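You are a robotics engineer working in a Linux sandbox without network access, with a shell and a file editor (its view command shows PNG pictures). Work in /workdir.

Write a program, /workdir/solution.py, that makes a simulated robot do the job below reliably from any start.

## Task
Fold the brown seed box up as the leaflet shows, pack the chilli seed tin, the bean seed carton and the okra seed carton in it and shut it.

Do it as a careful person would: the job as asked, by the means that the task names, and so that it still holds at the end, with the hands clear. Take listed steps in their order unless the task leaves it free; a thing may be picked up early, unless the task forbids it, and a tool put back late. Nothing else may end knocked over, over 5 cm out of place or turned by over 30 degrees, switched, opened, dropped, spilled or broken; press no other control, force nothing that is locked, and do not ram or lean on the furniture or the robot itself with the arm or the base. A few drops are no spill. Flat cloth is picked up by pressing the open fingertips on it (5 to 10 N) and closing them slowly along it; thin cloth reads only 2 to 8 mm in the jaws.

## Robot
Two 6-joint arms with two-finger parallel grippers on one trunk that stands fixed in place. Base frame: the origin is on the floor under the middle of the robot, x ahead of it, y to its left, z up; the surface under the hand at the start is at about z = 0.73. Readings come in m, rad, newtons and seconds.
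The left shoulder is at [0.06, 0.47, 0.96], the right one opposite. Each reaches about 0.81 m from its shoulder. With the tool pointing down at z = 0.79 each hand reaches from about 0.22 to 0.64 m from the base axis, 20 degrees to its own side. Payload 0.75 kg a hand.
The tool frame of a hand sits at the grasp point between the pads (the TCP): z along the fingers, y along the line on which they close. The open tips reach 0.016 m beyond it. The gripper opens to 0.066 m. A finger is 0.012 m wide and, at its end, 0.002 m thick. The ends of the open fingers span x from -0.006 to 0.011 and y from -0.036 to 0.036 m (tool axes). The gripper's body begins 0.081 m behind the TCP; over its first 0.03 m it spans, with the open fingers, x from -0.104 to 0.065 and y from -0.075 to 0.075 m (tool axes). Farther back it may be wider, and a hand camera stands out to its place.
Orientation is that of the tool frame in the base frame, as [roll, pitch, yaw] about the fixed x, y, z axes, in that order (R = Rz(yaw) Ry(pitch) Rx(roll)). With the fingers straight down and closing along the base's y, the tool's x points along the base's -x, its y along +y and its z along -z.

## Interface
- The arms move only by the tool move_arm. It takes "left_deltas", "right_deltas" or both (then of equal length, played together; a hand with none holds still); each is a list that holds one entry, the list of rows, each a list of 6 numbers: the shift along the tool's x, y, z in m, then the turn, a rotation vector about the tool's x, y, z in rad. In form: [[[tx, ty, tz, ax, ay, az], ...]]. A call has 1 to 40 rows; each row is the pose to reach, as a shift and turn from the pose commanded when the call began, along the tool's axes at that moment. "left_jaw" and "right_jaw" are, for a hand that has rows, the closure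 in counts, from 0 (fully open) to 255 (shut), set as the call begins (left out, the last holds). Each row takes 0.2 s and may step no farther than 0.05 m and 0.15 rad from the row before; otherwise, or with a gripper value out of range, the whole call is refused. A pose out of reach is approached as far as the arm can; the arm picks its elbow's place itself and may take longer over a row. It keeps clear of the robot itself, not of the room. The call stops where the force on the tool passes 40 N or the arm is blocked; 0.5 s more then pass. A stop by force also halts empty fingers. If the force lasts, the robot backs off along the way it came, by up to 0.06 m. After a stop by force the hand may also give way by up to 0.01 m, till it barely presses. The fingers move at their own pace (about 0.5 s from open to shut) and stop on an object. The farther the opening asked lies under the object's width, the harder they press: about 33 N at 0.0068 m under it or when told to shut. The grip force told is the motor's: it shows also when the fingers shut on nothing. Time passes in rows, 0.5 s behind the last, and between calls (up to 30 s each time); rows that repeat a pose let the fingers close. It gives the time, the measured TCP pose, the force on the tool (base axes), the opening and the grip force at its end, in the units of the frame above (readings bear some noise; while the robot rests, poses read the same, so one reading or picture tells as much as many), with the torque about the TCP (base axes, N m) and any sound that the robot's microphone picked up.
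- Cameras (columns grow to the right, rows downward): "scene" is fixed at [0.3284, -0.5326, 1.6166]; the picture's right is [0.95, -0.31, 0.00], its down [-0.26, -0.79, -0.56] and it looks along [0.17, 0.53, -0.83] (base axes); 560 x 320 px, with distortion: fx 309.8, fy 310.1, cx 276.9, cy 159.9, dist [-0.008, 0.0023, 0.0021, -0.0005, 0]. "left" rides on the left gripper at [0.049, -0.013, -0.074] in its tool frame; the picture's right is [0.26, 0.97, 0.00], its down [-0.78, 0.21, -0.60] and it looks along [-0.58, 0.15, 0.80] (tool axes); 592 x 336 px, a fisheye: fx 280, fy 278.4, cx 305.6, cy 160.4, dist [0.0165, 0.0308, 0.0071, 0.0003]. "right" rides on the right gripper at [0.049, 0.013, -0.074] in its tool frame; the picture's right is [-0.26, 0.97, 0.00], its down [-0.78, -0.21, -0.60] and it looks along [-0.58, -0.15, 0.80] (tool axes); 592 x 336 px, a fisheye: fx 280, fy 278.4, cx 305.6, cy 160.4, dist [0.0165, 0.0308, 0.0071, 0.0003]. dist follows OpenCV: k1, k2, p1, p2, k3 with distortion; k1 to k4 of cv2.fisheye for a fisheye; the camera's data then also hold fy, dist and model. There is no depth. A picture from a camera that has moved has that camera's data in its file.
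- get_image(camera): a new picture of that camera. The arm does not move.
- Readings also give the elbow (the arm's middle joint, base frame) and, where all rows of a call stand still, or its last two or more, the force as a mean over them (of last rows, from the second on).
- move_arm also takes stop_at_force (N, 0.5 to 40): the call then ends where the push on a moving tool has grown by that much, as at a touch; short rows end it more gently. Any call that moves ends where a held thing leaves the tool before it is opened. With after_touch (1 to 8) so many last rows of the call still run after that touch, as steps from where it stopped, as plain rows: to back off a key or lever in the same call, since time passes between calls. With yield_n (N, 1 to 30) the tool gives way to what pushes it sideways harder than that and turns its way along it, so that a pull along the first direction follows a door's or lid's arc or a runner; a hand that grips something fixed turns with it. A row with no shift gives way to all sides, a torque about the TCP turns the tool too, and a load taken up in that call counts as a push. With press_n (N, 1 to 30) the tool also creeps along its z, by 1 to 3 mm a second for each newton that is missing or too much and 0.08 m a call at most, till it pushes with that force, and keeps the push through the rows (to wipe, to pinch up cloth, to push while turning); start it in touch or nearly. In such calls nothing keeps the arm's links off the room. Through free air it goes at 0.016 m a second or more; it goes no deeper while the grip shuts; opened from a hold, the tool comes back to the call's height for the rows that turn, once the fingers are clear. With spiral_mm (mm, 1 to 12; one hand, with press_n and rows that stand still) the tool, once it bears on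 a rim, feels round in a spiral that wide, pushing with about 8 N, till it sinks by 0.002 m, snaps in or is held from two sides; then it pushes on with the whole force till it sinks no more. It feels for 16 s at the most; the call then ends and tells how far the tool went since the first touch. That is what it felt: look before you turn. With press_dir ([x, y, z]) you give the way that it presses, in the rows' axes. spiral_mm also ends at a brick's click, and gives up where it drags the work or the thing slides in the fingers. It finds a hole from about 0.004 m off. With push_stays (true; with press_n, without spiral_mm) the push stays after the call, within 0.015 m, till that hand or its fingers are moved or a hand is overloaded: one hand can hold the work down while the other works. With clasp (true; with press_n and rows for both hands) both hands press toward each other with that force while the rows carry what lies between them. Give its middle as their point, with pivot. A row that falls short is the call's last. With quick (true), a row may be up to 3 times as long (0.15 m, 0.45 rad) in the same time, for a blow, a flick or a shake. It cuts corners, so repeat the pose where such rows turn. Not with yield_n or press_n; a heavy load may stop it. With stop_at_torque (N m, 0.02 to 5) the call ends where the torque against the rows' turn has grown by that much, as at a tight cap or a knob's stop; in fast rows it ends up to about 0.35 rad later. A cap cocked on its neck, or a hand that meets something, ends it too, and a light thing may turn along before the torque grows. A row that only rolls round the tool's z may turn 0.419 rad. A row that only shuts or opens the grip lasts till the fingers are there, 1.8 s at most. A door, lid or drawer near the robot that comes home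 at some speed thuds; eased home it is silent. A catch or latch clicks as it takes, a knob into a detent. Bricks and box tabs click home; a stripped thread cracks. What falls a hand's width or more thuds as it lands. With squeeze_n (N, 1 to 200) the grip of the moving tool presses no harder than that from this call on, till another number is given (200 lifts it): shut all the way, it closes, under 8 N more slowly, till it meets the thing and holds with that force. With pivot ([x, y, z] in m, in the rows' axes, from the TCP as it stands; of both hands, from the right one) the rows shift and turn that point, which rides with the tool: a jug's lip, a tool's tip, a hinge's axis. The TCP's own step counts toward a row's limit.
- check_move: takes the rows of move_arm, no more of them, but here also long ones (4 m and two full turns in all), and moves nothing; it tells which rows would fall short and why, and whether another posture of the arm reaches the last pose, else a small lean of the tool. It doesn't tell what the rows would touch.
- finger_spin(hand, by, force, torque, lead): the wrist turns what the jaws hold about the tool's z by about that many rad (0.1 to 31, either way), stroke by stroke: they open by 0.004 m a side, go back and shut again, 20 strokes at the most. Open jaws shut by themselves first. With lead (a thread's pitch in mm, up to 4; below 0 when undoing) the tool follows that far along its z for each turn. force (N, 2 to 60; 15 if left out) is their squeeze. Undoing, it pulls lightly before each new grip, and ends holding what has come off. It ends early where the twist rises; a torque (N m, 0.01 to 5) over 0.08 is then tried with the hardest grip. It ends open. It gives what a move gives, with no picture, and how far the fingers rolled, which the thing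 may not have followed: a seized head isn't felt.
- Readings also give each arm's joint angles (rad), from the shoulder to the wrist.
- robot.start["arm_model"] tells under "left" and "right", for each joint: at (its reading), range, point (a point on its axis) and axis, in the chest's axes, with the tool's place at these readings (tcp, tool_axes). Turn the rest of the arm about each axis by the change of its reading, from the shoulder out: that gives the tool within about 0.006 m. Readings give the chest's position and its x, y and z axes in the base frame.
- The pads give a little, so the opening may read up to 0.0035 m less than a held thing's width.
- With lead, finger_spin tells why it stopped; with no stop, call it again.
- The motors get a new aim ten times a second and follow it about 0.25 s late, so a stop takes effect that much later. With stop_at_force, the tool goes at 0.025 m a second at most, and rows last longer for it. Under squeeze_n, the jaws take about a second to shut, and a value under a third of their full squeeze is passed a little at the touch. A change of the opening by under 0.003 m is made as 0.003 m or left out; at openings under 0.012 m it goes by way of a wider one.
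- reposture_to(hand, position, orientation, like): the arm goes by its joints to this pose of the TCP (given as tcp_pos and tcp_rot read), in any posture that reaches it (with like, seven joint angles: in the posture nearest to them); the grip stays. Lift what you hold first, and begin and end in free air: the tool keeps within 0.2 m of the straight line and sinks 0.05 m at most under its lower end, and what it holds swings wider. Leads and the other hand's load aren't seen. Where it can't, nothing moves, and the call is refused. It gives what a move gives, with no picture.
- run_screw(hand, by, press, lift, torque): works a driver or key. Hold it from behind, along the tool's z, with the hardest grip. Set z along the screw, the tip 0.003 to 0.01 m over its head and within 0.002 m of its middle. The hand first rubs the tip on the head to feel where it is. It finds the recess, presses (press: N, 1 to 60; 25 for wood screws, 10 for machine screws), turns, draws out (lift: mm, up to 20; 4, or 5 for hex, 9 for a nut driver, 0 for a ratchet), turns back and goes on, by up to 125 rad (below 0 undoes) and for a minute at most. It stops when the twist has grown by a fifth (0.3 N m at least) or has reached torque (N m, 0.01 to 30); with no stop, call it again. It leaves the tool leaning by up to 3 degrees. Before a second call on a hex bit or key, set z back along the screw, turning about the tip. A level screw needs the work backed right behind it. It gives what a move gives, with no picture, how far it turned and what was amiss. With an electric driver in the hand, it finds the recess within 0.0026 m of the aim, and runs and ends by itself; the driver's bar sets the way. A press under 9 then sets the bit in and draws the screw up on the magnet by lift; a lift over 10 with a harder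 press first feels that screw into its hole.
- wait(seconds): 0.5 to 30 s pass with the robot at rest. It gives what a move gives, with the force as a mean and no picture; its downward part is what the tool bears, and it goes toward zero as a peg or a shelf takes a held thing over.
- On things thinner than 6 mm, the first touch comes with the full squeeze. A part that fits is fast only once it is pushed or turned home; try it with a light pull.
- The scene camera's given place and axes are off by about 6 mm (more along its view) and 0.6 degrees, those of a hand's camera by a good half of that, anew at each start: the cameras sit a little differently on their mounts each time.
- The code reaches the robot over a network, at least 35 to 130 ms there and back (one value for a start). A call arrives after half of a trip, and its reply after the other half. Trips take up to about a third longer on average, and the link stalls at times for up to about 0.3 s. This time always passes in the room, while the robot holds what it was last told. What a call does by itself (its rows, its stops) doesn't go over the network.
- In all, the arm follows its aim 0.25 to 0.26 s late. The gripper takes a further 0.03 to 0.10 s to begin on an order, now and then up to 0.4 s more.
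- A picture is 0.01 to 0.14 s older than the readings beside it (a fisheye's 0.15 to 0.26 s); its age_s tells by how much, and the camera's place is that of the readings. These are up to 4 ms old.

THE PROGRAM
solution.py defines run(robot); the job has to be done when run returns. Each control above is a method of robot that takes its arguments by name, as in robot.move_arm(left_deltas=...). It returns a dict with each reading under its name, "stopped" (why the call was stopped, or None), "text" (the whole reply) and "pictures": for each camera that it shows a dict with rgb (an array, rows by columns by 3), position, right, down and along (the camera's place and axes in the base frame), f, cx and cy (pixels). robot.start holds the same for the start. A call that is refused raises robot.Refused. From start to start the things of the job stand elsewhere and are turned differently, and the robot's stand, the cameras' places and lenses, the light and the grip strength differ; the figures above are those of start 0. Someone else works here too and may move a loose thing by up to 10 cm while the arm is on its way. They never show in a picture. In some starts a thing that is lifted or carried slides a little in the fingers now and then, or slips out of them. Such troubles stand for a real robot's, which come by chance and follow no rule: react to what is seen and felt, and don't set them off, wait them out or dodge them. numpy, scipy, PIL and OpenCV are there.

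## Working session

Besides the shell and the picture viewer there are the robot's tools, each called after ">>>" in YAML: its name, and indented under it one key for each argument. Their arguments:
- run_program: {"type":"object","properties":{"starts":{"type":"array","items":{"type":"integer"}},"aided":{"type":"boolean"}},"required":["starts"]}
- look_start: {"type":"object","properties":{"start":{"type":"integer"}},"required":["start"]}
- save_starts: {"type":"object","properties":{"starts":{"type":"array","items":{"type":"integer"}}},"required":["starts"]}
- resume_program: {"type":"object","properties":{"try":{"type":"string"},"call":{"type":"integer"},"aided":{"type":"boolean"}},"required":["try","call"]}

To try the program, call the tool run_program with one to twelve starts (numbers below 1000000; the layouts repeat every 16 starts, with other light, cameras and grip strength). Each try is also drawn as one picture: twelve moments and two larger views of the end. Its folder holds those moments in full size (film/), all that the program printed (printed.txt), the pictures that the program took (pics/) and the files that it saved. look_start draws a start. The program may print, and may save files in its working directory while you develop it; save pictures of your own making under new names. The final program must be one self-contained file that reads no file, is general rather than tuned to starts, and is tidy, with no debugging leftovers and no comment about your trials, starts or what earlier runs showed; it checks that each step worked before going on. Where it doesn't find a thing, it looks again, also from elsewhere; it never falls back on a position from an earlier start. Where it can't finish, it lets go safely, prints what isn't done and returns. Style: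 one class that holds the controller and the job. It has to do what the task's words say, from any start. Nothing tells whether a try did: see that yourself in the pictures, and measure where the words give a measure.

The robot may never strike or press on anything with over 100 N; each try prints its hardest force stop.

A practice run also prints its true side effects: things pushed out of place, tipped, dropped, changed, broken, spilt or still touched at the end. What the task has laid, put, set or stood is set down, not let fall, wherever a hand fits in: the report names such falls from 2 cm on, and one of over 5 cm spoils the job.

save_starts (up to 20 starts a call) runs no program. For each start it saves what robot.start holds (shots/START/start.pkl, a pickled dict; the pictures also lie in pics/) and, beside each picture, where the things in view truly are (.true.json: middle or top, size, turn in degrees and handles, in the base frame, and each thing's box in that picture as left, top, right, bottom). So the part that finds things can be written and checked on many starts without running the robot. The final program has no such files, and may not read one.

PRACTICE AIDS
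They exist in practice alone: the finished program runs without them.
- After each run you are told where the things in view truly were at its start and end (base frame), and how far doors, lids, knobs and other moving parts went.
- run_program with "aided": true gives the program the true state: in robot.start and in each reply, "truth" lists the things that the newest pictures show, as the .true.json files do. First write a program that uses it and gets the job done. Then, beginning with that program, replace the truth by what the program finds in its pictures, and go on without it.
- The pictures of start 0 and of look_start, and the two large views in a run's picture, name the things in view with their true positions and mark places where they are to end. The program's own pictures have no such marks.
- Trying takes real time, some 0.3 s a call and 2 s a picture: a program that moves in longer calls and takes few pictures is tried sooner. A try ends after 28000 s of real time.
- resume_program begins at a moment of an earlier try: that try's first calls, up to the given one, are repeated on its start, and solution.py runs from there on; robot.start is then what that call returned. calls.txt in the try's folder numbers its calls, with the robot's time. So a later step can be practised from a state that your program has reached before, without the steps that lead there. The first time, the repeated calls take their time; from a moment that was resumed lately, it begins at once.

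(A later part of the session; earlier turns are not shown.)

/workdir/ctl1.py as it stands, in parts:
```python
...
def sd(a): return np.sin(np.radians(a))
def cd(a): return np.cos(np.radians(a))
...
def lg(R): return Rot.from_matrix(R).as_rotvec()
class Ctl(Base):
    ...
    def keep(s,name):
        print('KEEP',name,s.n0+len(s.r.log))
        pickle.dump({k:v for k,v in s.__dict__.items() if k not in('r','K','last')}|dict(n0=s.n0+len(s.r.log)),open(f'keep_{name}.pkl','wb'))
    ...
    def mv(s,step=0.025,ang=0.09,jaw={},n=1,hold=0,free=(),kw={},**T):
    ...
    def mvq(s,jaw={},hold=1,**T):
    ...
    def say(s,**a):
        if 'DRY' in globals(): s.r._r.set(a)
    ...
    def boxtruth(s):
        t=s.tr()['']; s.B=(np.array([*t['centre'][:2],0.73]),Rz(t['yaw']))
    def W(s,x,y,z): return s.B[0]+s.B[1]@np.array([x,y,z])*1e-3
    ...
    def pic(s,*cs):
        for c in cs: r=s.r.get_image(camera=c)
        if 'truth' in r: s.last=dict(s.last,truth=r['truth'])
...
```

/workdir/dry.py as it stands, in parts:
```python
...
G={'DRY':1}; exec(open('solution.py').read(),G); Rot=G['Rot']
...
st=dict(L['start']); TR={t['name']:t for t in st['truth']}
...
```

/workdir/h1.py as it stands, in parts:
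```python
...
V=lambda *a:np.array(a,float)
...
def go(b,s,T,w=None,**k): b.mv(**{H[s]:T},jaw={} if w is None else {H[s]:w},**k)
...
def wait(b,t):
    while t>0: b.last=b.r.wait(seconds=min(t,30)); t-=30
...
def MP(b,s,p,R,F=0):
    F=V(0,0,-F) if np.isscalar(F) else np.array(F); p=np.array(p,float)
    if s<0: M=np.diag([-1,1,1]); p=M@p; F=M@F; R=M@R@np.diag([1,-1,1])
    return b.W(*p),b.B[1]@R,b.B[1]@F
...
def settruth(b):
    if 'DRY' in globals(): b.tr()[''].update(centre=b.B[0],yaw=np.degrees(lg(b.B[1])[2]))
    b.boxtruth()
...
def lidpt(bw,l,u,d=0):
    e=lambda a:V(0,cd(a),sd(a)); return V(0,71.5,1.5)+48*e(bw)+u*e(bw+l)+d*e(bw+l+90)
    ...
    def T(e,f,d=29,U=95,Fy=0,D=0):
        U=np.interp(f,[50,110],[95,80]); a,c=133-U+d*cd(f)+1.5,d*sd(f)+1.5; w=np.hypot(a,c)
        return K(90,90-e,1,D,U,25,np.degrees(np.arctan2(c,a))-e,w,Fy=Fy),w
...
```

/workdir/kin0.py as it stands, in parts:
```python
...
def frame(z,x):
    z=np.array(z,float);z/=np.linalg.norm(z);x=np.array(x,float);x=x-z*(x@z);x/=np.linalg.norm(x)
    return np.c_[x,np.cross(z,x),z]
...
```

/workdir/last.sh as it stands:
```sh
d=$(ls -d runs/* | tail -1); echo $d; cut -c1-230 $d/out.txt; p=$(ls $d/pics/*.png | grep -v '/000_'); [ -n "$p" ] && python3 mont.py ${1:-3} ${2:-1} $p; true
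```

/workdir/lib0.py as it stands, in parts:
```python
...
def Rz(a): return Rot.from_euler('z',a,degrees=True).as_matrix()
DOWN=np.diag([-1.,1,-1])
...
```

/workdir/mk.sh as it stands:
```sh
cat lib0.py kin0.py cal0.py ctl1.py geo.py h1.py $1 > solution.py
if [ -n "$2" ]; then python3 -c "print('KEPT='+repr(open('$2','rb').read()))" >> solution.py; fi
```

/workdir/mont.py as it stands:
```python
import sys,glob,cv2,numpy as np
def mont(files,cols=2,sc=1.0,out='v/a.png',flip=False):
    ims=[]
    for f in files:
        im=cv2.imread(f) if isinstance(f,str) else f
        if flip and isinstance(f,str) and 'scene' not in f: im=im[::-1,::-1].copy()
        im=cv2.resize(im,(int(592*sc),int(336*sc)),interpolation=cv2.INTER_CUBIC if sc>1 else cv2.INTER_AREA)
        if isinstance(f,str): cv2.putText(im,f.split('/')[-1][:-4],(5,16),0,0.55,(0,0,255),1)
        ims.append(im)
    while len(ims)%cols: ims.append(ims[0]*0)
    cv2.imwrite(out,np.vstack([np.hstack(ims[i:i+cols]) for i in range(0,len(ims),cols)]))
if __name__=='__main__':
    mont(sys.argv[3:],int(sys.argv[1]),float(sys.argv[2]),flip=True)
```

>>> resume_program:
  try: "runs/053_start14"
  call: 320
  aided: true

```text
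start 14: the program ran to its end; ended at 876 s after 18 calls; force stops 0; side effects: seed box lid is still touched; seed box flap is still touched; picture: runs/054_start14/film.png
truly, at the start (base frame, m): brown seed box middle [0.358, -0.017, 0.731], turned -88.0 degrees; chilli seed tin middle [0.395, 0.308, 0.74], turned -80.0 degrees; brown seed box inside top [0.359, -0.017, 0.733], turned -88.0 degrees; bean seed carton middle [0.352, -0.334, 0.74], turned -68.0 degrees; okra seed carton middle [0.45, -0.311, 0.74], turned -93.0 degrees; brown seed box left front ear middle [0.257, 0.096, 0.731], turned to -0.0 degrees (shut 90.0, open 0.0); brown seed box front wall middle [0.262, -0.02, 0.731], turned to -0.0 degrees (shut 90.0, open 0.0); brown seed box left side middle [0.354, 0.099, 0.731], turned to 0.0 degrees (shut 90.0, open 0.0); brown seed box wall top middle [0.234, -0.021, 0.731], turned to -0.0 degrees (shut 90.0, open 0.0); brown seed box inner wall middle [0.208, -0.021, 0.731], turned to -0.0 degrees (shut 90.0, open 0.0); brown seed box left back ear middle [0.449, 0.101, 0.731], turned to 0.0 degrees (shut 90.0, open 0.0); brown seed box right side middle [0.361, -0.133, 0.731], turned to 0.0 degrees (shut 90.0, open 0.0); brown seed box back wall middle [0.453, -0.014, 0.731], turned to -0.0 degrees (shut 90.0, open 0.0); brown seed box right front ear middle [0.264, -0.135, 0.731], turned to -0.0 degrees (shut 90.0, open 0.0); brown seed box right back ear middle [0.456, -0.13, 0.731], turned to 0.0 degrees (shut 90.0, open 0.0); brown seed box left lid wing middle [0.544, 0.093, 0.731], turned to 0.0 degrees (shut 90.0, open 0.0)
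truly, at the end (base frame, m): brown seed box back wall middle [0.322, -0.011, 0.756], turned to 87.6 degrees (shut 90.0, open 0.0); brown seed box lid middle [0.259, -0.011, 0.796], turned to 78.0 degrees (shut 90.0, open 0.0); brown seed box lid flap middle [0.181, -0.011, 0.827], turned to -33.1 degrees (shut 90.0, open 0.0); brown seed box left lid wing middle [0.251, 0.077, 0.779], turned to 87.8 degrees (shut 90.0, open 0.0); brown seed box right lid wing middle [0.251, -0.098, 0.779], turned to 88.3 degrees (shut 90.0, open 0.0); brown seed box right side middle [0.25, -0.103, 0.756], turned to 88.7 degrees (shut 90.0, open 0.0); plug holder middle [0.35, 0.16, 0.585], turned -90.0 degrees
truly, parts that move: brown seed box left front ear turns from 90 (shut) to 0 (open) degrees: -0 at the start, -0 to 89.6 on the way, 89.6 at the end; brown seed box front wall turns from 90 (shut) to 0 (open) degrees: -0 at the start, -0 to 89.8 on the way, 89.5 at the end; brown seed box left side turns from 90 (shut) to 0 (open) degrees: 0 at the start, 0 to 88.8 on the way, 88.8 at the end; brown seed box wall top turns from 90 (shut) to 0 (open) degrees: -0 at the start, -0 to 80.3 on the way, 79.6 at the end; brown seed box inner wall turns from 90 (shut) to 0 (open) degrees: -0 at the start, -0 to 100.5 on the way, 99.4 at the end; brown seed box left back ear turns from 90 (shut) to 0 (open) degrees: 0 at the start, 0 to 90.1 on the way, 89.4 at the end; brown seed box right side turns from 90 (shut) to 0 (open) degrees: 0 at the start, 0 to 88.7 on the way, 88.7 at the end; brown seed box back wall turns from 90 (shut) to 0 (open) degrees: -0 at the start, -0 to 90.5 on the way, 87.6 at the end
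```

```bash
cd /workdir && sh last.sh 2 1
```

```text
runs/054_start14
held #149 | r -15.4,-79.4,40.0 e -0,-1,-0 F 15,-3,4 w0.0 | box 0,0,1 y-102 t0 lfe=90
50,20 #151 | l -63.6,139.8,131.1 e -2,-1,-4 F 4,22,-5 w0.0 | box 12,-6,2 y-107 t0 bw=52 l=20
65,27 #152 | l -57.2,92.4,146.0 e -2,-0,-2 F 5,19,-3 w0.0 | box 20,-7,1 y-110 t0 bw=67 l=26
80,34 #153 | l -45.7,44.2,141.8 e -1,1,-1 F 7,18,-2 w0.0 | box 30,-10,1 y-112 t0 bw=85 lbe=89 l=29
away #154 | box 32,-15,1 y-105 t0 bw=81 l=28 rbe=89
90,40 #155 | l -36.9,10.4,129.0 e -2,-0,0 F -9,-13,-0 w0.0 | box 34,-32,1 y-97 t0 bw=84
91,55 #156 | l -30.7,-14.3,111.6 e -1,-0,1 F -8,-13,1 w0.0 | box 37,-53,1 y-90 t0 bw=86
90,68 #157 | l -25.9,-37.4,98.4 e -1,1,1 F -1,1,5 w0.0 | box 43,-82,2 y-81 t0 bw=83 l=25 wt=78
stop #159 | r 14.3,95.9,35.9 e 14,18,-2 F -4,27,-7 w0.0 | box -1,-22,1 y-84 t0 
open #161 | l -27.3,-41.5,101.6 e -2,4,2 F 12,9,-2 w64.7 | box 10,-28,9 y-90 t8 bw=90 l=61 lf=34 rbe=90 wt=72
KEEP tuck 161
f50 #162 | l -24.6,-41.6,92.6 e 0,5,5 F 10,6,-0 w64.5 | box 11,-33,2 y-90 t0 l=71 lf=-15 wt=80
f70 #163 | l -23.4,-40.6,86.4 e 2,0,3 F 1,1,9 w61.3 | box 12,-31,1 y-90 t0 bw=88 l=78 lf=-33
Traceback (most recent call last):
  File "solution.py", line 193, in run
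    try: exp(b)
         ~~~^^^
  File "solution.py", line 467, in exp
    b.boxtruth(); b.mvq(left=PO(b,-1,(190,0,110),20)[:2]); shut(b,-1)
                                                           ~~~~^^^^^^
  File "solution.py", line 451, in shut
    go(b,s,*T(22,f,Fy=max(0,f-55)/55*3),n=4); b.st(f'f{f}',h); b.say(lf=f)
    ~~^^^^^^^^^^^^^^^^^^^^^^^^^^^^^^^^^^^^^^
  File "solution.py", line 245, in go
    def go(b,s,T,w=None,**k): b.mv(**{H[s]:T},jaw={} if w is None else {H[s]:w},**k)
                              ~~~~^^^^^^^^^^^^^^^^^^^^^^^^^^^^^^^^^^^^^^^^^^^^^^^^^^
RuntimeError: reach left [0.238  0.0248 0.8113] [ 1.2213  0.4366  1.8024 -0.0891  0.6111  3.0636]
```

```bash
cd /workdir && cat >> h1.py <<'E'
def turn(b,goal):
    O=frame([-sd(6),0,-cd(6)],[-1,0,0]); G=lambda z:MP(b,-1,V(0,-68,z),O)
    b.mvq(left=G(90)[:2],right=(V(.36,-.30,.92),DOWN),jaw={'left':30,'right':0}); go(b,-1,G(30),free=True,hold=1); go(b,-1,G(30),0,n=4); go(b,-1,G(33),n=2)
    c0=b.B[0]; a0=np.degrees(lg(b.B[1])[2]); T=[]
    for t in np.linspace(0,1,12): b.B=(c0+(V(*goal[:2],.73)-c0)*t,Rz(a0+(goal[2]-a0)*t)); T.append(G(33))
    go(b,-1,T+[G(30)],step=.01); go(b,-1,[G(30),G(45),G(90)],30,n=3); settruth(b)
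def shut2(b):
    L=lambda y,z,Fy=0,Fz=0,t=45:(b.W(0,y,z),b.O([0,sd(t),-cd(t)],[0,1,0]),b.B[1]@V(0,Fy,Fz))
    def K(bw,l,u,t,d=-1.5,F=0,Fy=0,w=66):
        a=bw+l; R=frame([0,-sd(t),-cd(t)],[1,0,0]); p=lidpt(bw,l,u,d)+V(0,cd(t),-sd(t))*(w/2+2.5*(a+t<180))
        return b.W(*p),b.B[1]@R,b.B[1]@(V(0,-sd(a),cd(a))*F+V(0,Fy,0))
    b.mvq(left=L(-100,90)[:2],right=K(15,15,150,65,w=0)[:2],jaw={'left':66,'right':0}); go(b,-1,L(-90,30),free=True,hold=1); go(b,-1,L(-77,30),n=3); b.st('held','left')
    for bw,l,u,t,w in ((25,15,122,65,0),(40,17,122,65,0),(55,22,120,60,0),(70,27,105,55,0),(85,32,80,50,0),(90,45,70,45,22),(90,52,62,40,44),(90,60,57,38,66),(90,66,56,35,66)):
        go(b,1,K(bw,l,u,t,F=200/u,w=w),w,n=5); b.st(f'{bw},{l}','right'); b.say(bw=bw,l=l)
    b.pic('left','right'); b.keep('tuck'); b.boxtruth()
    def Fl(e,f,N,d=24,off=0):
        a=180-e+f; p=lidpt(90,90-e,133)+d*V(0,cd(a),sd(a))-(1.5+off+4.9*abs(sd(a-45)))*V(0,-sd(a),cd(a))
        return L(p[1],p[2],-N*sd(a),N*cd(a))
    go(b,-1,[L(-100,35),L(-100,80),Fl(24,50,0,off=8)])
    for e,f,N in((24,55,1),(24,70,3),(24,85,4),(24,105,5),(18,105,5),(13,103,5)):
        b.mv(left=Fl(e,f,N),right=K(90,90-e,56,35-(24-e)*.5,F=4,Fy=-N*.7),n=5); b.st(f'e{e} f{f}','left','right'); b.say(l=90-e,lf=f)
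    b.pic('left'); b.keep('in')
    go(b,-1,[L(-75,62),L(-75,100),L(-45,90,t=25)],n=3); b.st('off','right')
    for N in (0,6,14):
        b.mv(left=L(-50,53,Fz=-N,t=25),right=K(90,90,56,24,d=-5,Fy=-3),n=5); b.st(f'N{N}','left','right'); b.say(l=90,lf=90)
    wait(b,5)
    go(b,1,[(b.W(0,70,70),None),(b.W(0,130,130),None)],n=3); b.st('r off'); go(b,-1,[L(-50,53,t=25),L(-50,60,t=25),L(-110,130,t=25)],n=3)
    b.pic('left','right'); b.st('end'); wait(b,30); b.st('30s'); wait(b,30); b.st('60s'); b.keep('end')
E
cat > e21.py <<'E'
def exp(b):
    b.boxtruth(); turn(b,(.39,.08,-182)); b.keep('turned'); shut2(b)
E
sh mk.sh e21.py runs/053_start14/keep_placed.pkl; python3 dry.py runs/053_start14 7 | tr -s ' \n' ' '
```

```text
 l[f+:fw f+:wt f-:iw f-:wt] l[f+:fw f+:wt f-:iw f-:wt] l[f+:fw f+:iw f+:rs f+:wt f-:iw f-:wt] KEEP turned 151 l[f+:fw f-:fw] -- held -- 25,15 r[f+:lf f-:l f-:lf] -- 40,17 r[f+:l f+:lf f-:l f-:lf] -- 55,22 r[cam:lf f+:l f+:lf f-:l f-:lf mount:lf] -- 70,27 r[f+:l f+:lf f-:l] -- 85,32 r[f+:l f-:l] -- 90,45 r[f+:l f-:l] -- 90,52 r[f+:l f-:bw f-:l] -- 90,60 r[f+:l] -- 90,66 KEEP tuck 165 l[f+:lf f-:lf] l[f+:lf f-:lf] r[f+:l] -- e24 f55 l[f+:lf f-:lf] r[f+:l] -- e24 f70 l[f+:lf f-:lf] r[f+:l] -- e24 f85 l[f+:lf f-:lf] r[f+:l] -- e24 f105 l[f+:lf f-:lf] r[f+:l] -- e18 f105 l[f+:lf f+:wt f-:lf f-:wt] r[f+:l] -- e13 f103 KEEP in 173 l[f+:lf f-:lf] -- off l[f+:l f+:lf f-:l f-:lf] r[f+:l] -- N0 l[f+:l f-:l] -- N6 l[f+:l f-:l] -- N14 -- r off l[f+:l f-:l] -- end -- 30s -- 60s KEEP end 184 
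```

>>> resume_program:
  try: "runs/053_start14"
  call: 320
  aided: true

```text
start 14: the program ran to its end; ended at 966 s after 39 calls; force stops 0; side effects: seed box lid is still touched; picture: runs/055_start14/film.png
truly, at the start (base frame, m): brown seed box middle [0.358, -0.017, 0.731], turned -88.0 degrees; chilli seed tin middle [0.395, 0.308, 0.74], turned -80.0 degrees; brown seed box inside top [0.359, -0.017, 0.733], turned -88.0 degrees; bean seed carton middle [0.352, -0.334, 0.74], turned -68.0 degrees; okra seed carton middle [0.45, -0.311, 0.74], turned -93.0 degrees; brown seed box left front ear middle [0.257, 0.096, 0.731], turned to -0.0 degrees (shut 90.0, open 0.0); brown seed box front wall middle [0.262, -0.02, 0.731], turned to -0.0 degrees (shut 90.0, open 0.0); brown seed box left side middle [0.354, 0.099, 0.731], turned to 0.0 degrees (shut 90.0, open 0.0); brown seed box wall top middle [0.234, -0.021, 0.731], turned to -0.0 degrees (shut 90.0, open 0.0); brown seed box inner wall middle [0.208, -0.021, 0.731], turned to -0.0 degrees (shut 90.0, open 0.0); brown seed box left back ear middle [0.449, 0.101, 0.731], turned to 0.0 degrees (shut 90.0, open 0.0); brown seed box right side middle [0.361, -0.133, 0.731], turned to 0.0 degrees (shut 90.0, open 0.0); brown seed box back wall middle [0.453, -0.014, 0.731], turned to -0.0 degrees (shut 90.0, open 0.0); brown seed box right front ear middle [0.264, -0.135, 0.731], turned to -0.0 degrees (shut 90.0, open 0.0); brown seed box right back ear middle [0.456, -0.13, 0.731], turned to 0.0 degrees (shut 90.0, open 0.0); brown seed box left lid wing middle [0.544, 0.093, 0.731], turned to 0.0 degrees (shut 90.0, open 0.0)
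truly, at the end (base frame, m): brown seed box middle [0.399, 0.078, 0.731], turned -180.0 degrees; chilli seed tin middle [0.429, 0.041, 0.743], turned -160.0 degrees; brown seed box inside top [0.399, 0.076, 0.733], turned -180.0 degrees; bean seed carton middle [0.352, 0.08, 0.743], turned -94.0 degrees; okra seed carton middle [0.424, 0.09, 0.743], turned 173.0 degrees; brown seed box lid middle [0.4, -0.019, 0.838], turned to 37.1 degrees (shut 90.0, open 0.0); brown seed box lid flap middle [0.4, 0.001, 0.913], turned to 58.4 degrees (shut 90.0, open 0.0); brown seed box right lid wing middle [0.312, -0.001, 0.84], turned to 88.3 degrees (shut 90.0, open 0.0); brown seed box wall top middle [0.399, 0.146, 0.779], turned to 91.2 degrees (shut 90.0, open 0.0); brown seed box left lid wing middle [0.487, 0.0, 0.84], turned to 87.8 degrees (shut 90.0, open 0.0); brown seed box front wall middle [0.399, 0.149, 0.756], turned to 89.4 degrees (shut 90.0, open 0.0); brown seed box inner wall middle [0.399, 0.142, 0.756], turned to 88.0 degrees (shut 90.0, open 0.0); brown seed box back wall middle [0.4, -0.008, 0.751], turned to 55.1 degrees (shut 90.0, open 0.0); brown seed box right back ear middle [0.335, 0.008, 0.756], turned to 87.0 degrees (shut 90.0, open 0.0); brown seed box left back ear middle [0.464, 0.008, 0.756], turned to 87.0 degrees (shut 90.0, open 0.0); brown seed box right side middle [0.307, 0.077, 0.756], turned to 89.4 degrees (shut 90.0, open 0.0)
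truly, parts that move: brown seed box left front ear turns from 90 (shut) to 0 (open) degrees: -0 at the start, -0 to -0 on the way, -0 at the end; brown seed box front wall turns from 90 (shut) to 0 (open) degrees: -0 at the start, -0 to 90.6 on the way, 89.4 at the end; brown seed box left side turns from 90 (shut) to 0 (open) degrees: 0 at the start, 0 to 89.4 on the way, 89.4 at the end; brown seed box wall top turns from 90 (shut) to 0 (open) degrees: -0 at the start, -0 to 91.2 on the way, 91.2 at the end; brown seed box inner wall turns from 90 (shut) to 0 (open) degrees: -0 at the start, -0 to 101.2 on the way, 88 at the end; brown seed box left back ear turns from 90 (shut) to 0 (open) degrees: 0 at the start, 0 to 90.1 on the way, 87 at the end; brown seed box right side turns from 90 (shut) to 0 (open) degrees: 0 at the start, 0 to 89.4 on the way, 89.4 at the end; brown seed box back wall turns from 90 (shut) to 0 (open) degrees: -0 at the start, -0 to 90.6 on the way, 55.1 at the end
```

```bash
cd /workdir && sh last.sh 2 1
```

```text
runs/055_start14
KEEP turned 151
held #154 | l -0.1,-77.8,30.3 e -0,-1,0 F 8,-5,6 w65.9 | box 0,0,1 y179 t0 iw=100 wt=79
25,15 #155 | r 1.0,209.3,100.7 e 1,-1,4 F 2,2,-6 w0.0 | box 0,0,1 y179 t0 
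40,17 #156 | r 1.8,176.0,133.3 e 2,-1,2 F 2,2,-8 w0.0 | box 0,0,1 y179 t0 bw=41
55,22 #157 | r 2.3,128.7,156.4 e 2,-0,1 F 1,2,-7 w0.0 | box 0,0,1 y179 t0 bw=55 l=22
70,27 #158 | r 1.3,79.1,147.9 e 1,1,-1 F 8,11,3 w0.0 | box 0,0,1 y179 t0 bw=70 l=27 rbe=88
85,32 #159 | r 1.6,42.0,120.4 e 2,-0,1 F 8,12,4 w0.0 | box 0,0,1 y179 t0 bw=88 lbe=89 l=28 rbe=89
90,45 #160 | r 0.4,30.2,93.0 e 0,-1,1 F 10,12,5 w22.3 | box -1,-0,1 y179 t0 bw=90 l=44
90,52 #161 | r 1.1,37.9,79.9 e 1,-2,5 F 9,12,8 w43.7 | box -1,-0,1 y179 t0 l=49
90,60 #162 | r 0.5,39.4,77.8 e 1,-9,19 F -5,-9,18 w64.0 | box -1,-0,1 y179 t0 l=52
90,66 #163 | r 0.6,38.4,76.3 e 1,-10,22 F 7,9,18 w64.0 | box -1,-0,1 y179 t0 
KEEP tuck 165
e24 f55 #167 | l 0.7,-72.0,93.0 e 1,-0,-1 F 7,-5,4 w65.9 | r 1.3,37.9,76.0 e 1,-10,21 F 11,10,17 w64.3 | box 0,0,1 y179 t0 l=56
e24 f70 #168 | l 0.7,-67.8,85.6 e 1,0,-2 F 6,-6,4 w65.9 | r 1.1,37.6,76.0 e 1,-10,21 F 12,13,18 w64.7 | box 0,0,1 y179 t0 lf=58
e24 f85 #169 | l 1.3,-63.3,82.6 e 1,1,-1 F 8,-6,5 w65.9 | r 1.0,37.7,76.0 e 1,-10,21 F 10,13,18 w64.7 | box 0,0,1 y179 t0 lf=66
e24 f105 #170 | l 1.1,-57.5,80.1 e 1,1,-0 F 7,-10,4 w65.9 | r 0.9,37.9,76.3 e 1,-10,22 F 11,16,18 w64.7 | box 0,0,1 y179 t0 l=53 lf=71
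e18 f105 #171 | l 3.1,-57.4,68.9 e 3,4,2 F -2,0,4 w65.9 | r 0.7,36.4,74.8 e 1,-10,24 F 12,17,21 w65.1 | box 0,0,1 y179 t0 l=56 lf=67
e13 f103 #172 | l 4.3,-58.6,56.5 e 4,4,1 F -1,-1,3 w65.9 | r 0.6,34.8,73.2 e 1,-11,26 F 13,20,22 w65.1 | box -1,-0,1 y179 t0 l=59 lf=64
KEEP in 173
off #174 | r -8.9,40.4,73.0 e -9,-6,26 F 7,21,25 w65.1 | box -10,-1,1 y180 t0 bw=84 l=65 lf=62
N0 #175 | l -5.8,-60.8,53.1 e -6,-11,0 F -4,-11,13 w65.7 | r -8.5,35.0,71.5 e -9,-11,30 F 9,19,17 w65.9 | box -9,-1,1 y180 t0 bw=90 l=62 lf=98
N6 #176 | l -5.8,-60.8,52.7 e -6,-11,-0 F -4,-9,14 w65.7 | r -8.6,34.7,71.4 e -9,-11,30 F 8,17,18 w65.9 | box -10,-1,1 y180 t0 
N14 #177 | l -5.7,-60.6,52.1 e -6,-11,-1 F -6,-7,19 w65.7 | r -8.5,34.5,71.1 e -8,-11,30 F 8,14,16 w65.9 | box -10,-1,1 y180 t0 
r off #179 | box -9,-1,1 y180 t0 bw=56 lbe=87 l=37 lf=58 rbe=87
end #182 | box -8,1,1 y-180 t0 iw=88 wt=91
30s #183 | box -8,1,1 y-180 t0 
60s #184 | box -8,1,1 y-180 t0 
KEEP end 184
```

View /workdir/v/a.png

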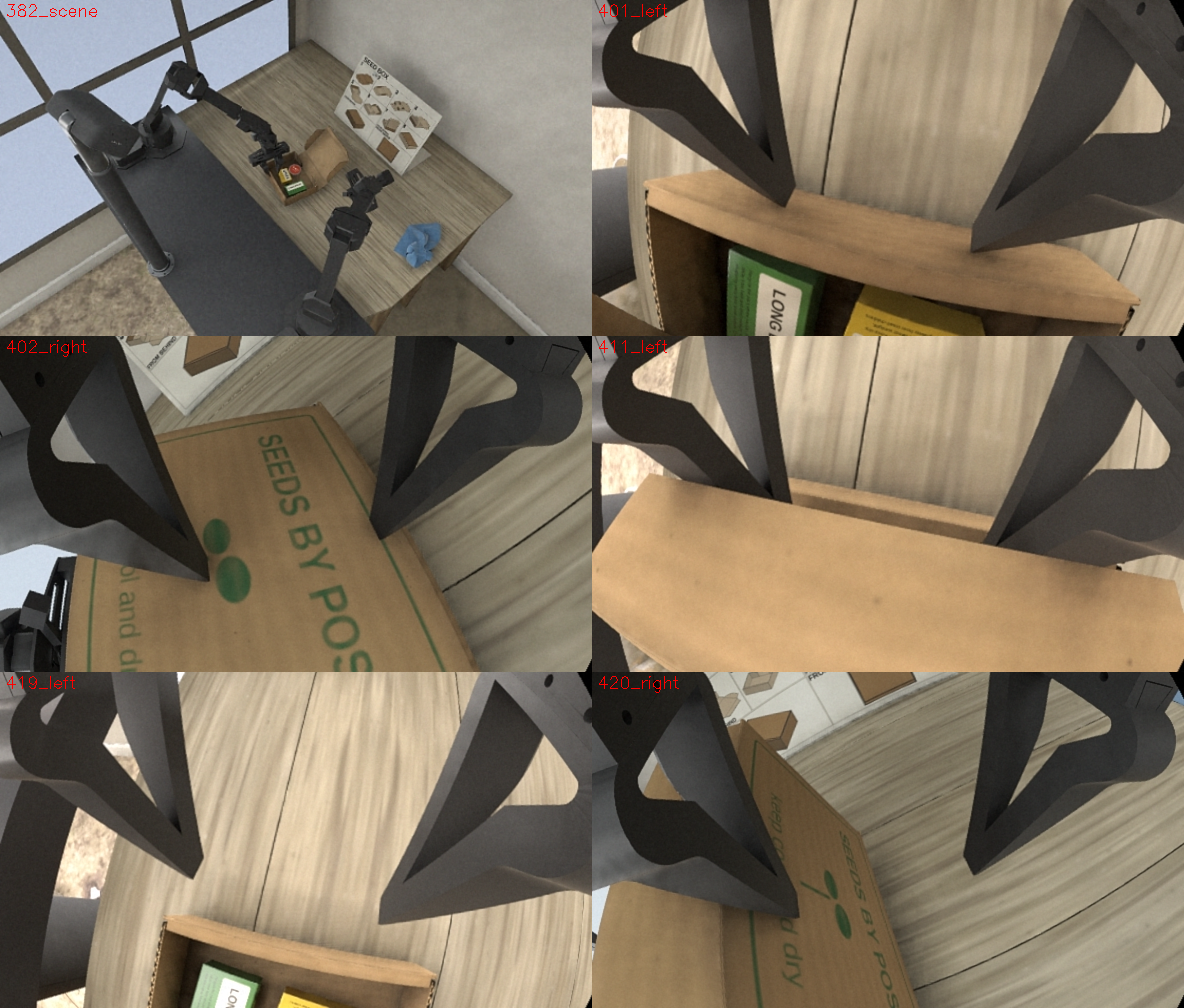

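```bash
cd /workdir && python3 - <<'E'
s=open('h1.py').read()
s=s.replace("(55,22,120,60,0),(70,27,105,55,0),(85,32,80,50,0),(90,45,70,45,22),(90,52,62,40,44)","(55,22,120,60,33),(70,27,105,55,66),(85,32,80,50,66),(90,45,68,48,66),(90,52,60,43,66)")
open('h1.py','w').write(s)
E
cat > e21.py <<'E'
def exp(b):
    b.boxtruth(); shut2(b)
E
sh mk.sh e21.py runs/055_start14/keep_turned.pkl
```

```text
(no output)
```

>>> resume_program:
  try: "runs/055_start14"
  call: 326
  aided: true

```text
start 14: the program ran to its end; ended at 966 s after 33 calls; force stops 0; side effects: seed box lid is still touched; picture: runs/056_start14/film.png
truly, at the start (base frame, m): brown seed box middle [0.358, -0.017, 0.731], turned -88.0 degrees; chilli seed tin middle [0.395, 0.308, 0.74], turned -80.0 degrees; brown seed box inside top [0.359, -0.017, 0.733], turned -88.0 degrees; bean seed carton middle [0.352, -0.334, 0.74], turned -68.0 degrees; okra seed carton middle [0.45, -0.311, 0.74], turned -93.0 degrees; brown seed box left front ear middle [0.257, 0.096, 0.731], turned to -0.0 degrees (shut 90.0, open 0.0); brown seed box front wall middle [0.262, -0.02, 0.731], turned to -0.0 degrees (shut 90.0, open 0.0); brown seed box left side middle [0.354, 0.099, 0.731], turned to 0.0 degrees (shut 90.0, open 0.0); brown seed box wall top middle [0.234, -0.021, 0.731], turned to -0.0 degrees (shut 90.0, open 0.0); brown seed box inner wall middle [0.208, -0.021, 0.731], turned to -0.0 degrees (shut 90.0, open 0.0); brown seed box left back ear middle [0.449, 0.101, 0.731], turned to 0.0 degrees (shut 90.0, open 0.0); brown seed box right side middle [0.361, -0.133, 0.731], turned to 0.0 degrees (shut 90.0, open 0.0); brown seed box back wall middle [0.453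, -0.014, 0.731], turned to -0.0 degrees (shut 90.0, open 0.0); brown seed box right front ear middle [0.264, -0.135, 0.731], turned to -0.0 degrees (shut 90.0, open 0.0); brown seed box right back ear middle [0.456, -0.13, 0.731], turned to 0.0 degrees (shut 90.0, open 0.0); brown seed box left lid wing middle [0.544, 0.093, 0.731], turned to 0.0 degrees (shut 90.0, open 0.0)
truly, at the end (base frame, m): brown seed box middle [0.404, 0.081, 0.735], turned 179.0 degrees; chilli seed tin middle [0.432, 0.046, 0.748], turned -162.0 degrees; brown seed box inside top [0.404, 0.08, 0.737], turned 179.0 degrees; bean seed carton middle [0.355, 0.087, 0.746], turned -95.0 degrees; okra seed carton middle [0.428, 0.095, 0.746], turned 172.0 degrees; brown seed box lid middle [0.401, -0.018, 0.844], turned to 36.2 degrees (shut 90.0, open 0.0); brown seed box lid flap middle [0.402, 0.001, 0.919], turned to 65.0 degrees (shut 90.0, open 0.0); brown seed box right lid wing middle [0.314, 0.003, 0.847], turned to 88.3 degrees (shut 90.0, open 0.0); brown seed box wall top middle [0.406, 0.152, 0.78], turned to 79.3 degrees (shut 90.0, open 0.0); brown seed box left lid wing middle [0.489, -0.002, 0.847], turned to 87.8 degrees (shut 90.0, open 0.0); brown seed box front wall middle [0.406, 0.154, 0.756], turned to 89.5 degrees (shut 90.0, open 0.0); brown seed box inner wall middle [0.405, 0.147, 0.757], turned to 99.7 degrees (shut 90.0, open 0.0); brown seed box back wall middle [0.402, -0.004, 0.758], turned to 51.5 degrees (shut 90.0, open 0.0); brown seed box right back ear middle [0.337, 0.014, 0.763], turned to 86.6 degrees (shut 90.0, open 0.0); brown seed box left back ear middle [0.467, 0.011, 0.763], turned to 86.5 degrees (shut 90.0, open 0.0); brown seed box right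 side middle [0.312, 0.085, 0.759], turned to 88.7 degrees (shut 90.0, open 0.0)
truly, parts that move: brown seed box left front ear turns from 90 (shut) to 0 (open) degrees: -0 at the start, -0 to -0 on the way, -0 at the end; brown seed box front wall turns from 90 (shut) to 0 (open) degrees: -0 at the start, -0 to 89.8 on the way, 89.5 at the end; brown seed box left side turns from 90 (shut) to 0 (open) degrees: 0 at the start, 0 to 88.8 on the way, 88.8 at the end; brown seed box wall top turns from 90 (shut) to 0 (open) degrees: -0 at the start, -0 to 79.8 on the way, 79.3 at the end; brown seed box inner wall turns from 90 (shut) to 0 (open) degrees: -0 at the start, -0 to 101.2 on the way, 99.7 at the end; brown seed box left back ear turns from 90 (shut) to 0 (open) degrees: 0 at the start, 0 to 91.1 on the way, 86.5 at the end; brown seed box right side turns from 90 (shut) to 0 (open) degrees: 0 at the start, 0 to 88.7 on the way, 88.7 at the end; brown seed box back wall turns from 90 (shut) to 0 (open) degrees: -0 at the start, -0 to 90.6 on the way, 51.5 at the end
```

```bash
cd /workdir && sh last.sh 3 .6
```

```text
runs/056_start14
held #154 | l 0.1,-78.2,30.1 e 0,-1,0 F 8,-4,5 w65.9 | box 0,0,1 y179 t0 iw=100 wt=79
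25,15 #155 | r 1.3,209.5,99.5 e 1,-1,3 F 2,2,-8 w0.0 | box 0,0,1 y179 t0 
40,17 #156 | r 2.0,176.0,133.2 e 2,-1,2 F 1,2,-7 w0.0 | box 0,0,1 y179 t0 bw=41
55,22 #157 | r 2.0,136.8,142.4 e 2,-0,1 F 2,3,-6 w33.0 | box 0,0,1 y179 t0 bw=55 l=22
70,27 #158 | r 1.6,97.0,121.7 e 2,0,-0 F 9,10,4 w65.9 | box 0,0,1 y179 t0 bw=70 l=27 rbe=88
85,32 #159 | r 1.8,62.5,94.7 e 2,-1,1 F 8,10,4 w65.9 | box 0,0,1 y179 t0 bw=88 lbe=89 l=28 rbe=89
90,45 #160 | r 0.4,47.6,77.2 e 0,1,3 F 10,16,9 w65.7 | box -1,-1,1 y179 t0 bw=91 l=41
90,52 #161 | r -0.2,45.3,75.2 e -0,-4,10 F 11,13,13 w65.5 | box -1,-1,1 y179 t0 l=46
90,60 #162 | r -0.3,43.5,72.8 e -0,-5,14 F 10,15,16 w65.3 | box -1,-1,1 y179 t0 l=50
90,66 #163 | r -0.3,42.2,71.5 e -0,-6,17 F 12,17,17 w65.3 | box -1,-1,1 y179 t0 l=53
KEEP tuck 165
e24 f55 #167 | l 0.7,-72.5,93.1 e 1,-1,-0 F 7,-4,5 w65.9 | r -0.1,42.4,71.3 e -0,-6,17 F 9,14,17 w65.3 | box -1,-1,1 y179 t0 
e24 f70 #168 | l 2.1,-67.2,85.5 e 2,1,-2 F 7,-4,4 w65.9 | r -0.7,41.7,71.4 e -1,-6,17 F 9,15,18 w65.1 | box -1,-2,1 y179 t0 
e24 f85 #169 | l 3.8,-61.3,83.0 e 4,3,-1 F 8,-6,4 w65.9 | r -0.8,41.5,71.3 e -1,-6,17 F 10,15,16 w65.1 | box -1,-2,1 y179 t0 
e24 f105 #170 | l 1.8,-59.3,78.1 e 2,-1,-2 F 10,-12,3 w65.9 | r -1.1,41.1,71.2 e -1,-7,16 F 13,20,18 w65.3 | box -2,-3,1 y179 t0 lf=58
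e18 f105 #171 | l 1.3,-60.1,68.2 e 1,1,1 F -4,-3,2 w65.9 | r -1.4,39.4,70.2 e -1,-7,19 F 12,20,18 w65.3 | box -2,-3,1 y179 t0 l=56 lf=63
e13 f103 #172 | l 3.9,-59.5,57.3 e 4,4,2 F -2,-1,5 w65.9 | r -1.8,37.9,68.9 e -2,-8,22 F 13,19,20 w65.3 | box -3,-4,1 y179 t0 lbe=91 l=58 lf=55 rbe=91
KEEP in 173
off #174 | r -10.1,40.8,73.7 e -10,-5,26 F 7,23,25 w65.7 | box -11,-5,1 y180 t0 l=53 lf=87
N0 #175 | l -2.9,-57.8,50.2 e -3,-8,-3 F -3,-2,4 w65.9 | r -9.2,36.3,66.1 e -9,-9,25 F 7,14,14 w65.9 | box -11,-8,1 y-179 t0 bw=88 lbe=89 l=65 lf=113 rbe=89
N6 #176 | l 0.0,-57.7,46.5 e 0,-8,-7 F -0,-3,6 w65.9 | r -8.8,36.4,65.7 e -9,-9,25 F 7,14,15 w65.3 | box -10,-8,1 y-179 t0 
N14 #177 | l 2.2,-58.7,43.1 e 2,-9,-10 F -2,-1,9 w65.9 | r -8.7,36.2,65.7 e -9,-9,25 F 7,12,15 w65.3 | box -10,-8,1 y-179 t0 lf=111
r off #179 | box -10,-8,1 y-180 t0 bw=82 l=62 lf=86
end #182 | box -12,-3,2 y179 t0 bw=51 lbe=86 l=40 lf=65 rbe=87
30s #183 | box -13,-1,4 y179 t2 l=37
60s #184 | box -13,-1,5 y179 t3 wt=76
KEEP end 184
```

```bash
cd /workdir && python3 - <<'E'
s=open('h1.py').read()
s=s.replace("(85,32,80,50,66),(90,45,68,48,66),(90,52,60,43,66),(90,60,57,38,66)","(85,32,80,42,66),(90,45,66,35,66),(90,52,60,35,66),(90,60,57,35,66)")
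s=s.replace("[(b.W(0,70,70),None),(b.W(0,130,130),None)]","[(b.W(0,70,70),None),(b.W(0,200,150),None)]")
open('h1.py','w').write(s)
E
sh mk.sh e21.py runs/055_start14/keep_turned.pkl
```

```text
(no output)
```

>>> resume_program:
  try: "runs/055_start14"
  call: 326
  aided: true

```text
start 14: the program ran to its end; ended at 966 s after 33 calls; force stops 0; side effects: none; picture: runs/057_start14/film.png
truly, at the start (base frame, m): brown seed box middle [0.358, -0.017, 0.731], turned -88.0 degrees; chilli seed tin middle [0.395, 0.308, 0.74], turned -80.0 degrees; brown seed box inside top [0.359, -0.017, 0.733], turned -88.0 degrees; bean seed carton middle [0.352, -0.334, 0.74], turned -68.0 degrees; okra seed carton middle [0.45, -0.311, 0.74], turned -93.0 degrees; brown seed box left front ear middle [0.257, 0.096, 0.731], turned to -0.0 degrees (shut 90.0, open 0.0); brown seed box front wall middle [0.262, -0.02, 0.731], turned to -0.0 degrees (shut 90.0, open 0.0); brown seed box left side middle [0.354, 0.099, 0.731], turned to 0.0 degrees (shut 90.0, open 0.0); brown seed box wall top middle [0.234, -0.021, 0.731], turned to -0.0 degrees (shut 90.0, open 0.0); brown seed box inner wall middle [0.208, -0.021, 0.731], turned to -0.0 degrees (shut 90.0, open 0.0); brown seed box left back ear middle [0.449, 0.101, 0.731], turned to 0.0 degrees (shut 90.0, open 0.0); brown seed box right side middle [0.361, -0.133, 0.731], turned to 0.0 degrees (shut 90.0, open 0.0); brown seed box back wall middle [0.453, -0.014, 0.731], turned to -0.0 degrees (shut 90.0, open 0.0); brown seed box right front ear middle [0.264, -0.135, 0.731], turned to -0.0 degrees (shut 90.0, open 0.0); brown seed box right back ear middle [0.456, -0.13, 0.731],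 turned to 0.0 degrees (shut 90.0, open 0.0); brown seed box left lid wing middle [0.544, 0.093, 0.731], turned to 0.0 degrees (shut 90.0, open 0.0)
truly, at the end (base frame, m): brown seed box inside top [0.39, 0.082, 0.733], turned 179.0 degrees; brown seed box wall top middle [0.391, 0.152, 0.78], turned to 80.0 degrees (shut 90.0, open 0.0); brown seed box front wall middle [0.391, 0.155, 0.756], turned to 89.6 degrees (shut 90.0, open 0.0); brown seed box inner wall middle [0.391, 0.149, 0.757], turned to 100.2 degrees (shut 90.0, open 0.0); brown seed box lid flap middle [0.391, 0.144, 0.753], turned to 82.9 degrees (shut 90.0, open 0.0); brown seed box right front ear middle [0.329, 0.153, 0.756], turned to 89.6 degrees (shut 90.0, open 0.0); brown seed box lid middle [0.39, 0.076, 0.776], turned to 95.3 degrees (shut 90.0, open 0.0); brown seed box right lid wing middle [0.302, 0.08, 0.758], turned to 88.4 degrees (shut 90.0, open 0.0); brown seed box right side middle [0.298, 0.085, 0.756], turned to 89.7 degrees (shut 90.0, open 0.0); brown seed box left lid wing middle [0.478, 0.077, 0.758], turned to 87.8 degrees (shut 90.0, open 0.0); brown seed box left side middle [0.482, 0.082, 0.756], turned to 89.7 degrees (shut 90.0, open 0.0); brown seed box back wall middle [0.389, 0.011, 0.756], turned to 87.5 degrees (shut 90.0, open 0.0); blue cloth middle [0.539, -0.489, 0.747], its own corners [[0.525, -0.484, 0.731], [0.592, -0.505, 0.731], [0.656, -0.456, 0.731], [0.464, -0.434, 0.731]], 28% lying open; box leaflet middle [0.82, -0.029, 0.867], turned -93.0 degrees
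truly, parts that move: brown seed box left front ear turns from 90 (shut) to 0 (open) degrees: -0 at the start, -0 to 89.6 on the way, 89.6 at the end; brown seed box front wall turns from 90 (shut) to 0 (open) degrees: -0 at the start, -0 to 89.6 on the way, 89.6 at the end; brown seed box left side turns from 90 (shut) to 0 (open) degrees: 0 at the start, 0 to 89.7 on the way, 89.7 at the end; brown seed box wall top turns from 90 (shut) to 0 (open) degrees: -0 at the start, -0 to 80 on the way, 80 at the end; brown seed box inner wall turns from 90 (shut) to 0 (open) degrees: -0 at the start, -0 to 100.3 on the way, 100.2 at the end; brown seed box left back ear turns from 90 (shut) to 0 (open) degrees: 0 at the start, 0 to 90.9 on the way, 90.8 at the end; brown seed box right side turns from 90 (shut) to 0 (open) degrees: 0 at the start, 0 to 89.7 on the way, 89.7 at the end; brown seed box back wall turns from 90 (shut) to 0 (open) degrees: -0 at the start, -0 to 90.5 on the way, 87.5 at the end
```

```bash
cd /workdir && sh last.sh 3 .6
```

```text
runs/057_start14
held #154 | l 0.3,-78.0,29.9 e 0,-1,-0 F 7,-4,6 w65.9 | box 0,0,1 y179 t0 iw=100 lfe=90 wt=79
25,15 #155 | r 1.2,209.2,100.4 e 1,-1,4 F 2,2,-8 w0.0 | box 0,0,1 y179 t0 wt=77
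40,17 #156 | r 2.4,175.9,133.6 e 2,-1,2 F 0,2,-8 w0.0 | box 0,0,1 y179 t0 bw=41 wt=79
55,22 #157 | r 2.0,137.0,142.0 e 2,-0,1 F 2,4,-5 w33.0 | box 0,0,1 y179 t0 bw=55 l=22
70,27 #158 | r 1.7,97.9,121.7 e 2,1,-0 F 8,10,5 w65.9 | box 0,0,1 y179 t0 bw=70 l=27 rbe=88
85,32 #159 | r 1.2,66.0,98.4 e 1,-1,1 F 9,12,4 w65.9 | box 0,0,1 y179 t0 bw=88 lbe=89 l=29 rbe=89
90,45 #160 | r 0.7,54.6,78.5 e 1,-0,2 F 9,12,5 w65.9 | box 0,0,1 y179 t0 bw=90 l=44
90,52 #161 | r 1.6,52.5,70.1 e 2,-2,3 F 6,10,7 w65.9 | box 0,0,1 y179 t0 l=50
90,60 #162 | r 2.3,49.0,60.7 e 2,-1,0 F 7,10,6 w65.9 | box 0,0,1 y179 t0 l=59
90,66 #163 | r 2.3,47.3,55.2 e 2,-1,1 F 7,10,7 w65.9 | box 0,0,1 y179 t0 l=65
KEEP tuck 165
e24 f55 #167 | l 0.7,-72.9,93.2 e 1,-1,-0 F 9,-5,4 w65.9 | r 2.3,47.0,54.3 e 2,-1,-0 F 5,9,5 w65.9 | box 0,0,1 y179 t0 
e24 f70 #168 | l 1.0,-68.6,85.9 e 1,-1,-2 F 7,-8,5 w65.9 | r 2.4,46.8,53.1 e 2,-1,-2 F 9,13,5 w65.9 | box 0,0,1 y179 t0 l=68 lf=64
e24 f85 #169 | l 0.9,-65.4,82.0 e 1,-1,-2 F 8,-9,6 w65.9 | r 2.3,46.8,52.8 e 2,-1,-2 F 9,15,5 w65.9 | box 0,0,1 y179 t0 bw=89 l=69 lf=74
e24 f105 #170 | l -0.9,-59.4,81.6 e -1,-1,1 F 8,-13,7 w65.9 | r 1.9,46.4,53.1 e 2,-2,-2 F 5,10,7 w65.9 | box -1,-1,1 y179 t0 lf=95
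e18 f105 #171 | l 1.0,-60.4,68.9 e 1,1,2 F -2,-5,6 w65.9 | r 0.8,47.1,49.4 e 1,0,-1 F 11,18,6 w65.9 | box -1,-0,1 y179 t0 bw=86 l=78
e13 f103 #172 | l 2.0,-61.9,56.3 e 2,1,1 F -2,-3,5 w65.9 | r 0.7,46.4,47.1 e 1,0,-0 F 10,18,6 w65.9 | box -1,-0,1 y179 t0 l=81 lf=97
KEEP in 173
off #174 | r 1.7,44.7,46.6 e 2,-1,-1 F 8,13,5 w65.9 | box 0,-2,1 y179 t0 lf=92
N0 #175 | l 1.1,-49.1,55.1 e 1,1,2 F -3,3,6 w65.9 | r 1.4,41.9,43.4 e 1,-4,2 F 10,16,2 w65.9 | box 0,-4,1 y179 t0 bw=87 l=92 lf=88
N6 #176 | l 2.3,-52.3,48.8 e 2,-2,-4 F -2,2,5 w65.9 | r 1.5,41.6,43.5 e 1,-4,2 F 9,13,2 w65.9 | box 0,-4,1 y179 t0 l=94 lf=86
N14 #177 | l 3.3,-54.0,45.7 e 3,-4,-7 F -9,4,11 w65.9 | r 1.5,41.4,43.8 e 1,-4,3 F 8,12,2 w65.9 | box 0,-4,1 y179 t0 lbe=91 lf=84 rbe=91 rs=90 wt=80
r off #179 | box 0,-4,1 y179 t0 ls=90 wt=79
end #182 | box 0,-4,1 y179 t0 l=95
30s #183 | box 0,-4,1 y179 t0 
60s #184 | box 0,-4,1 y179 t0 
KEEP end 184
```

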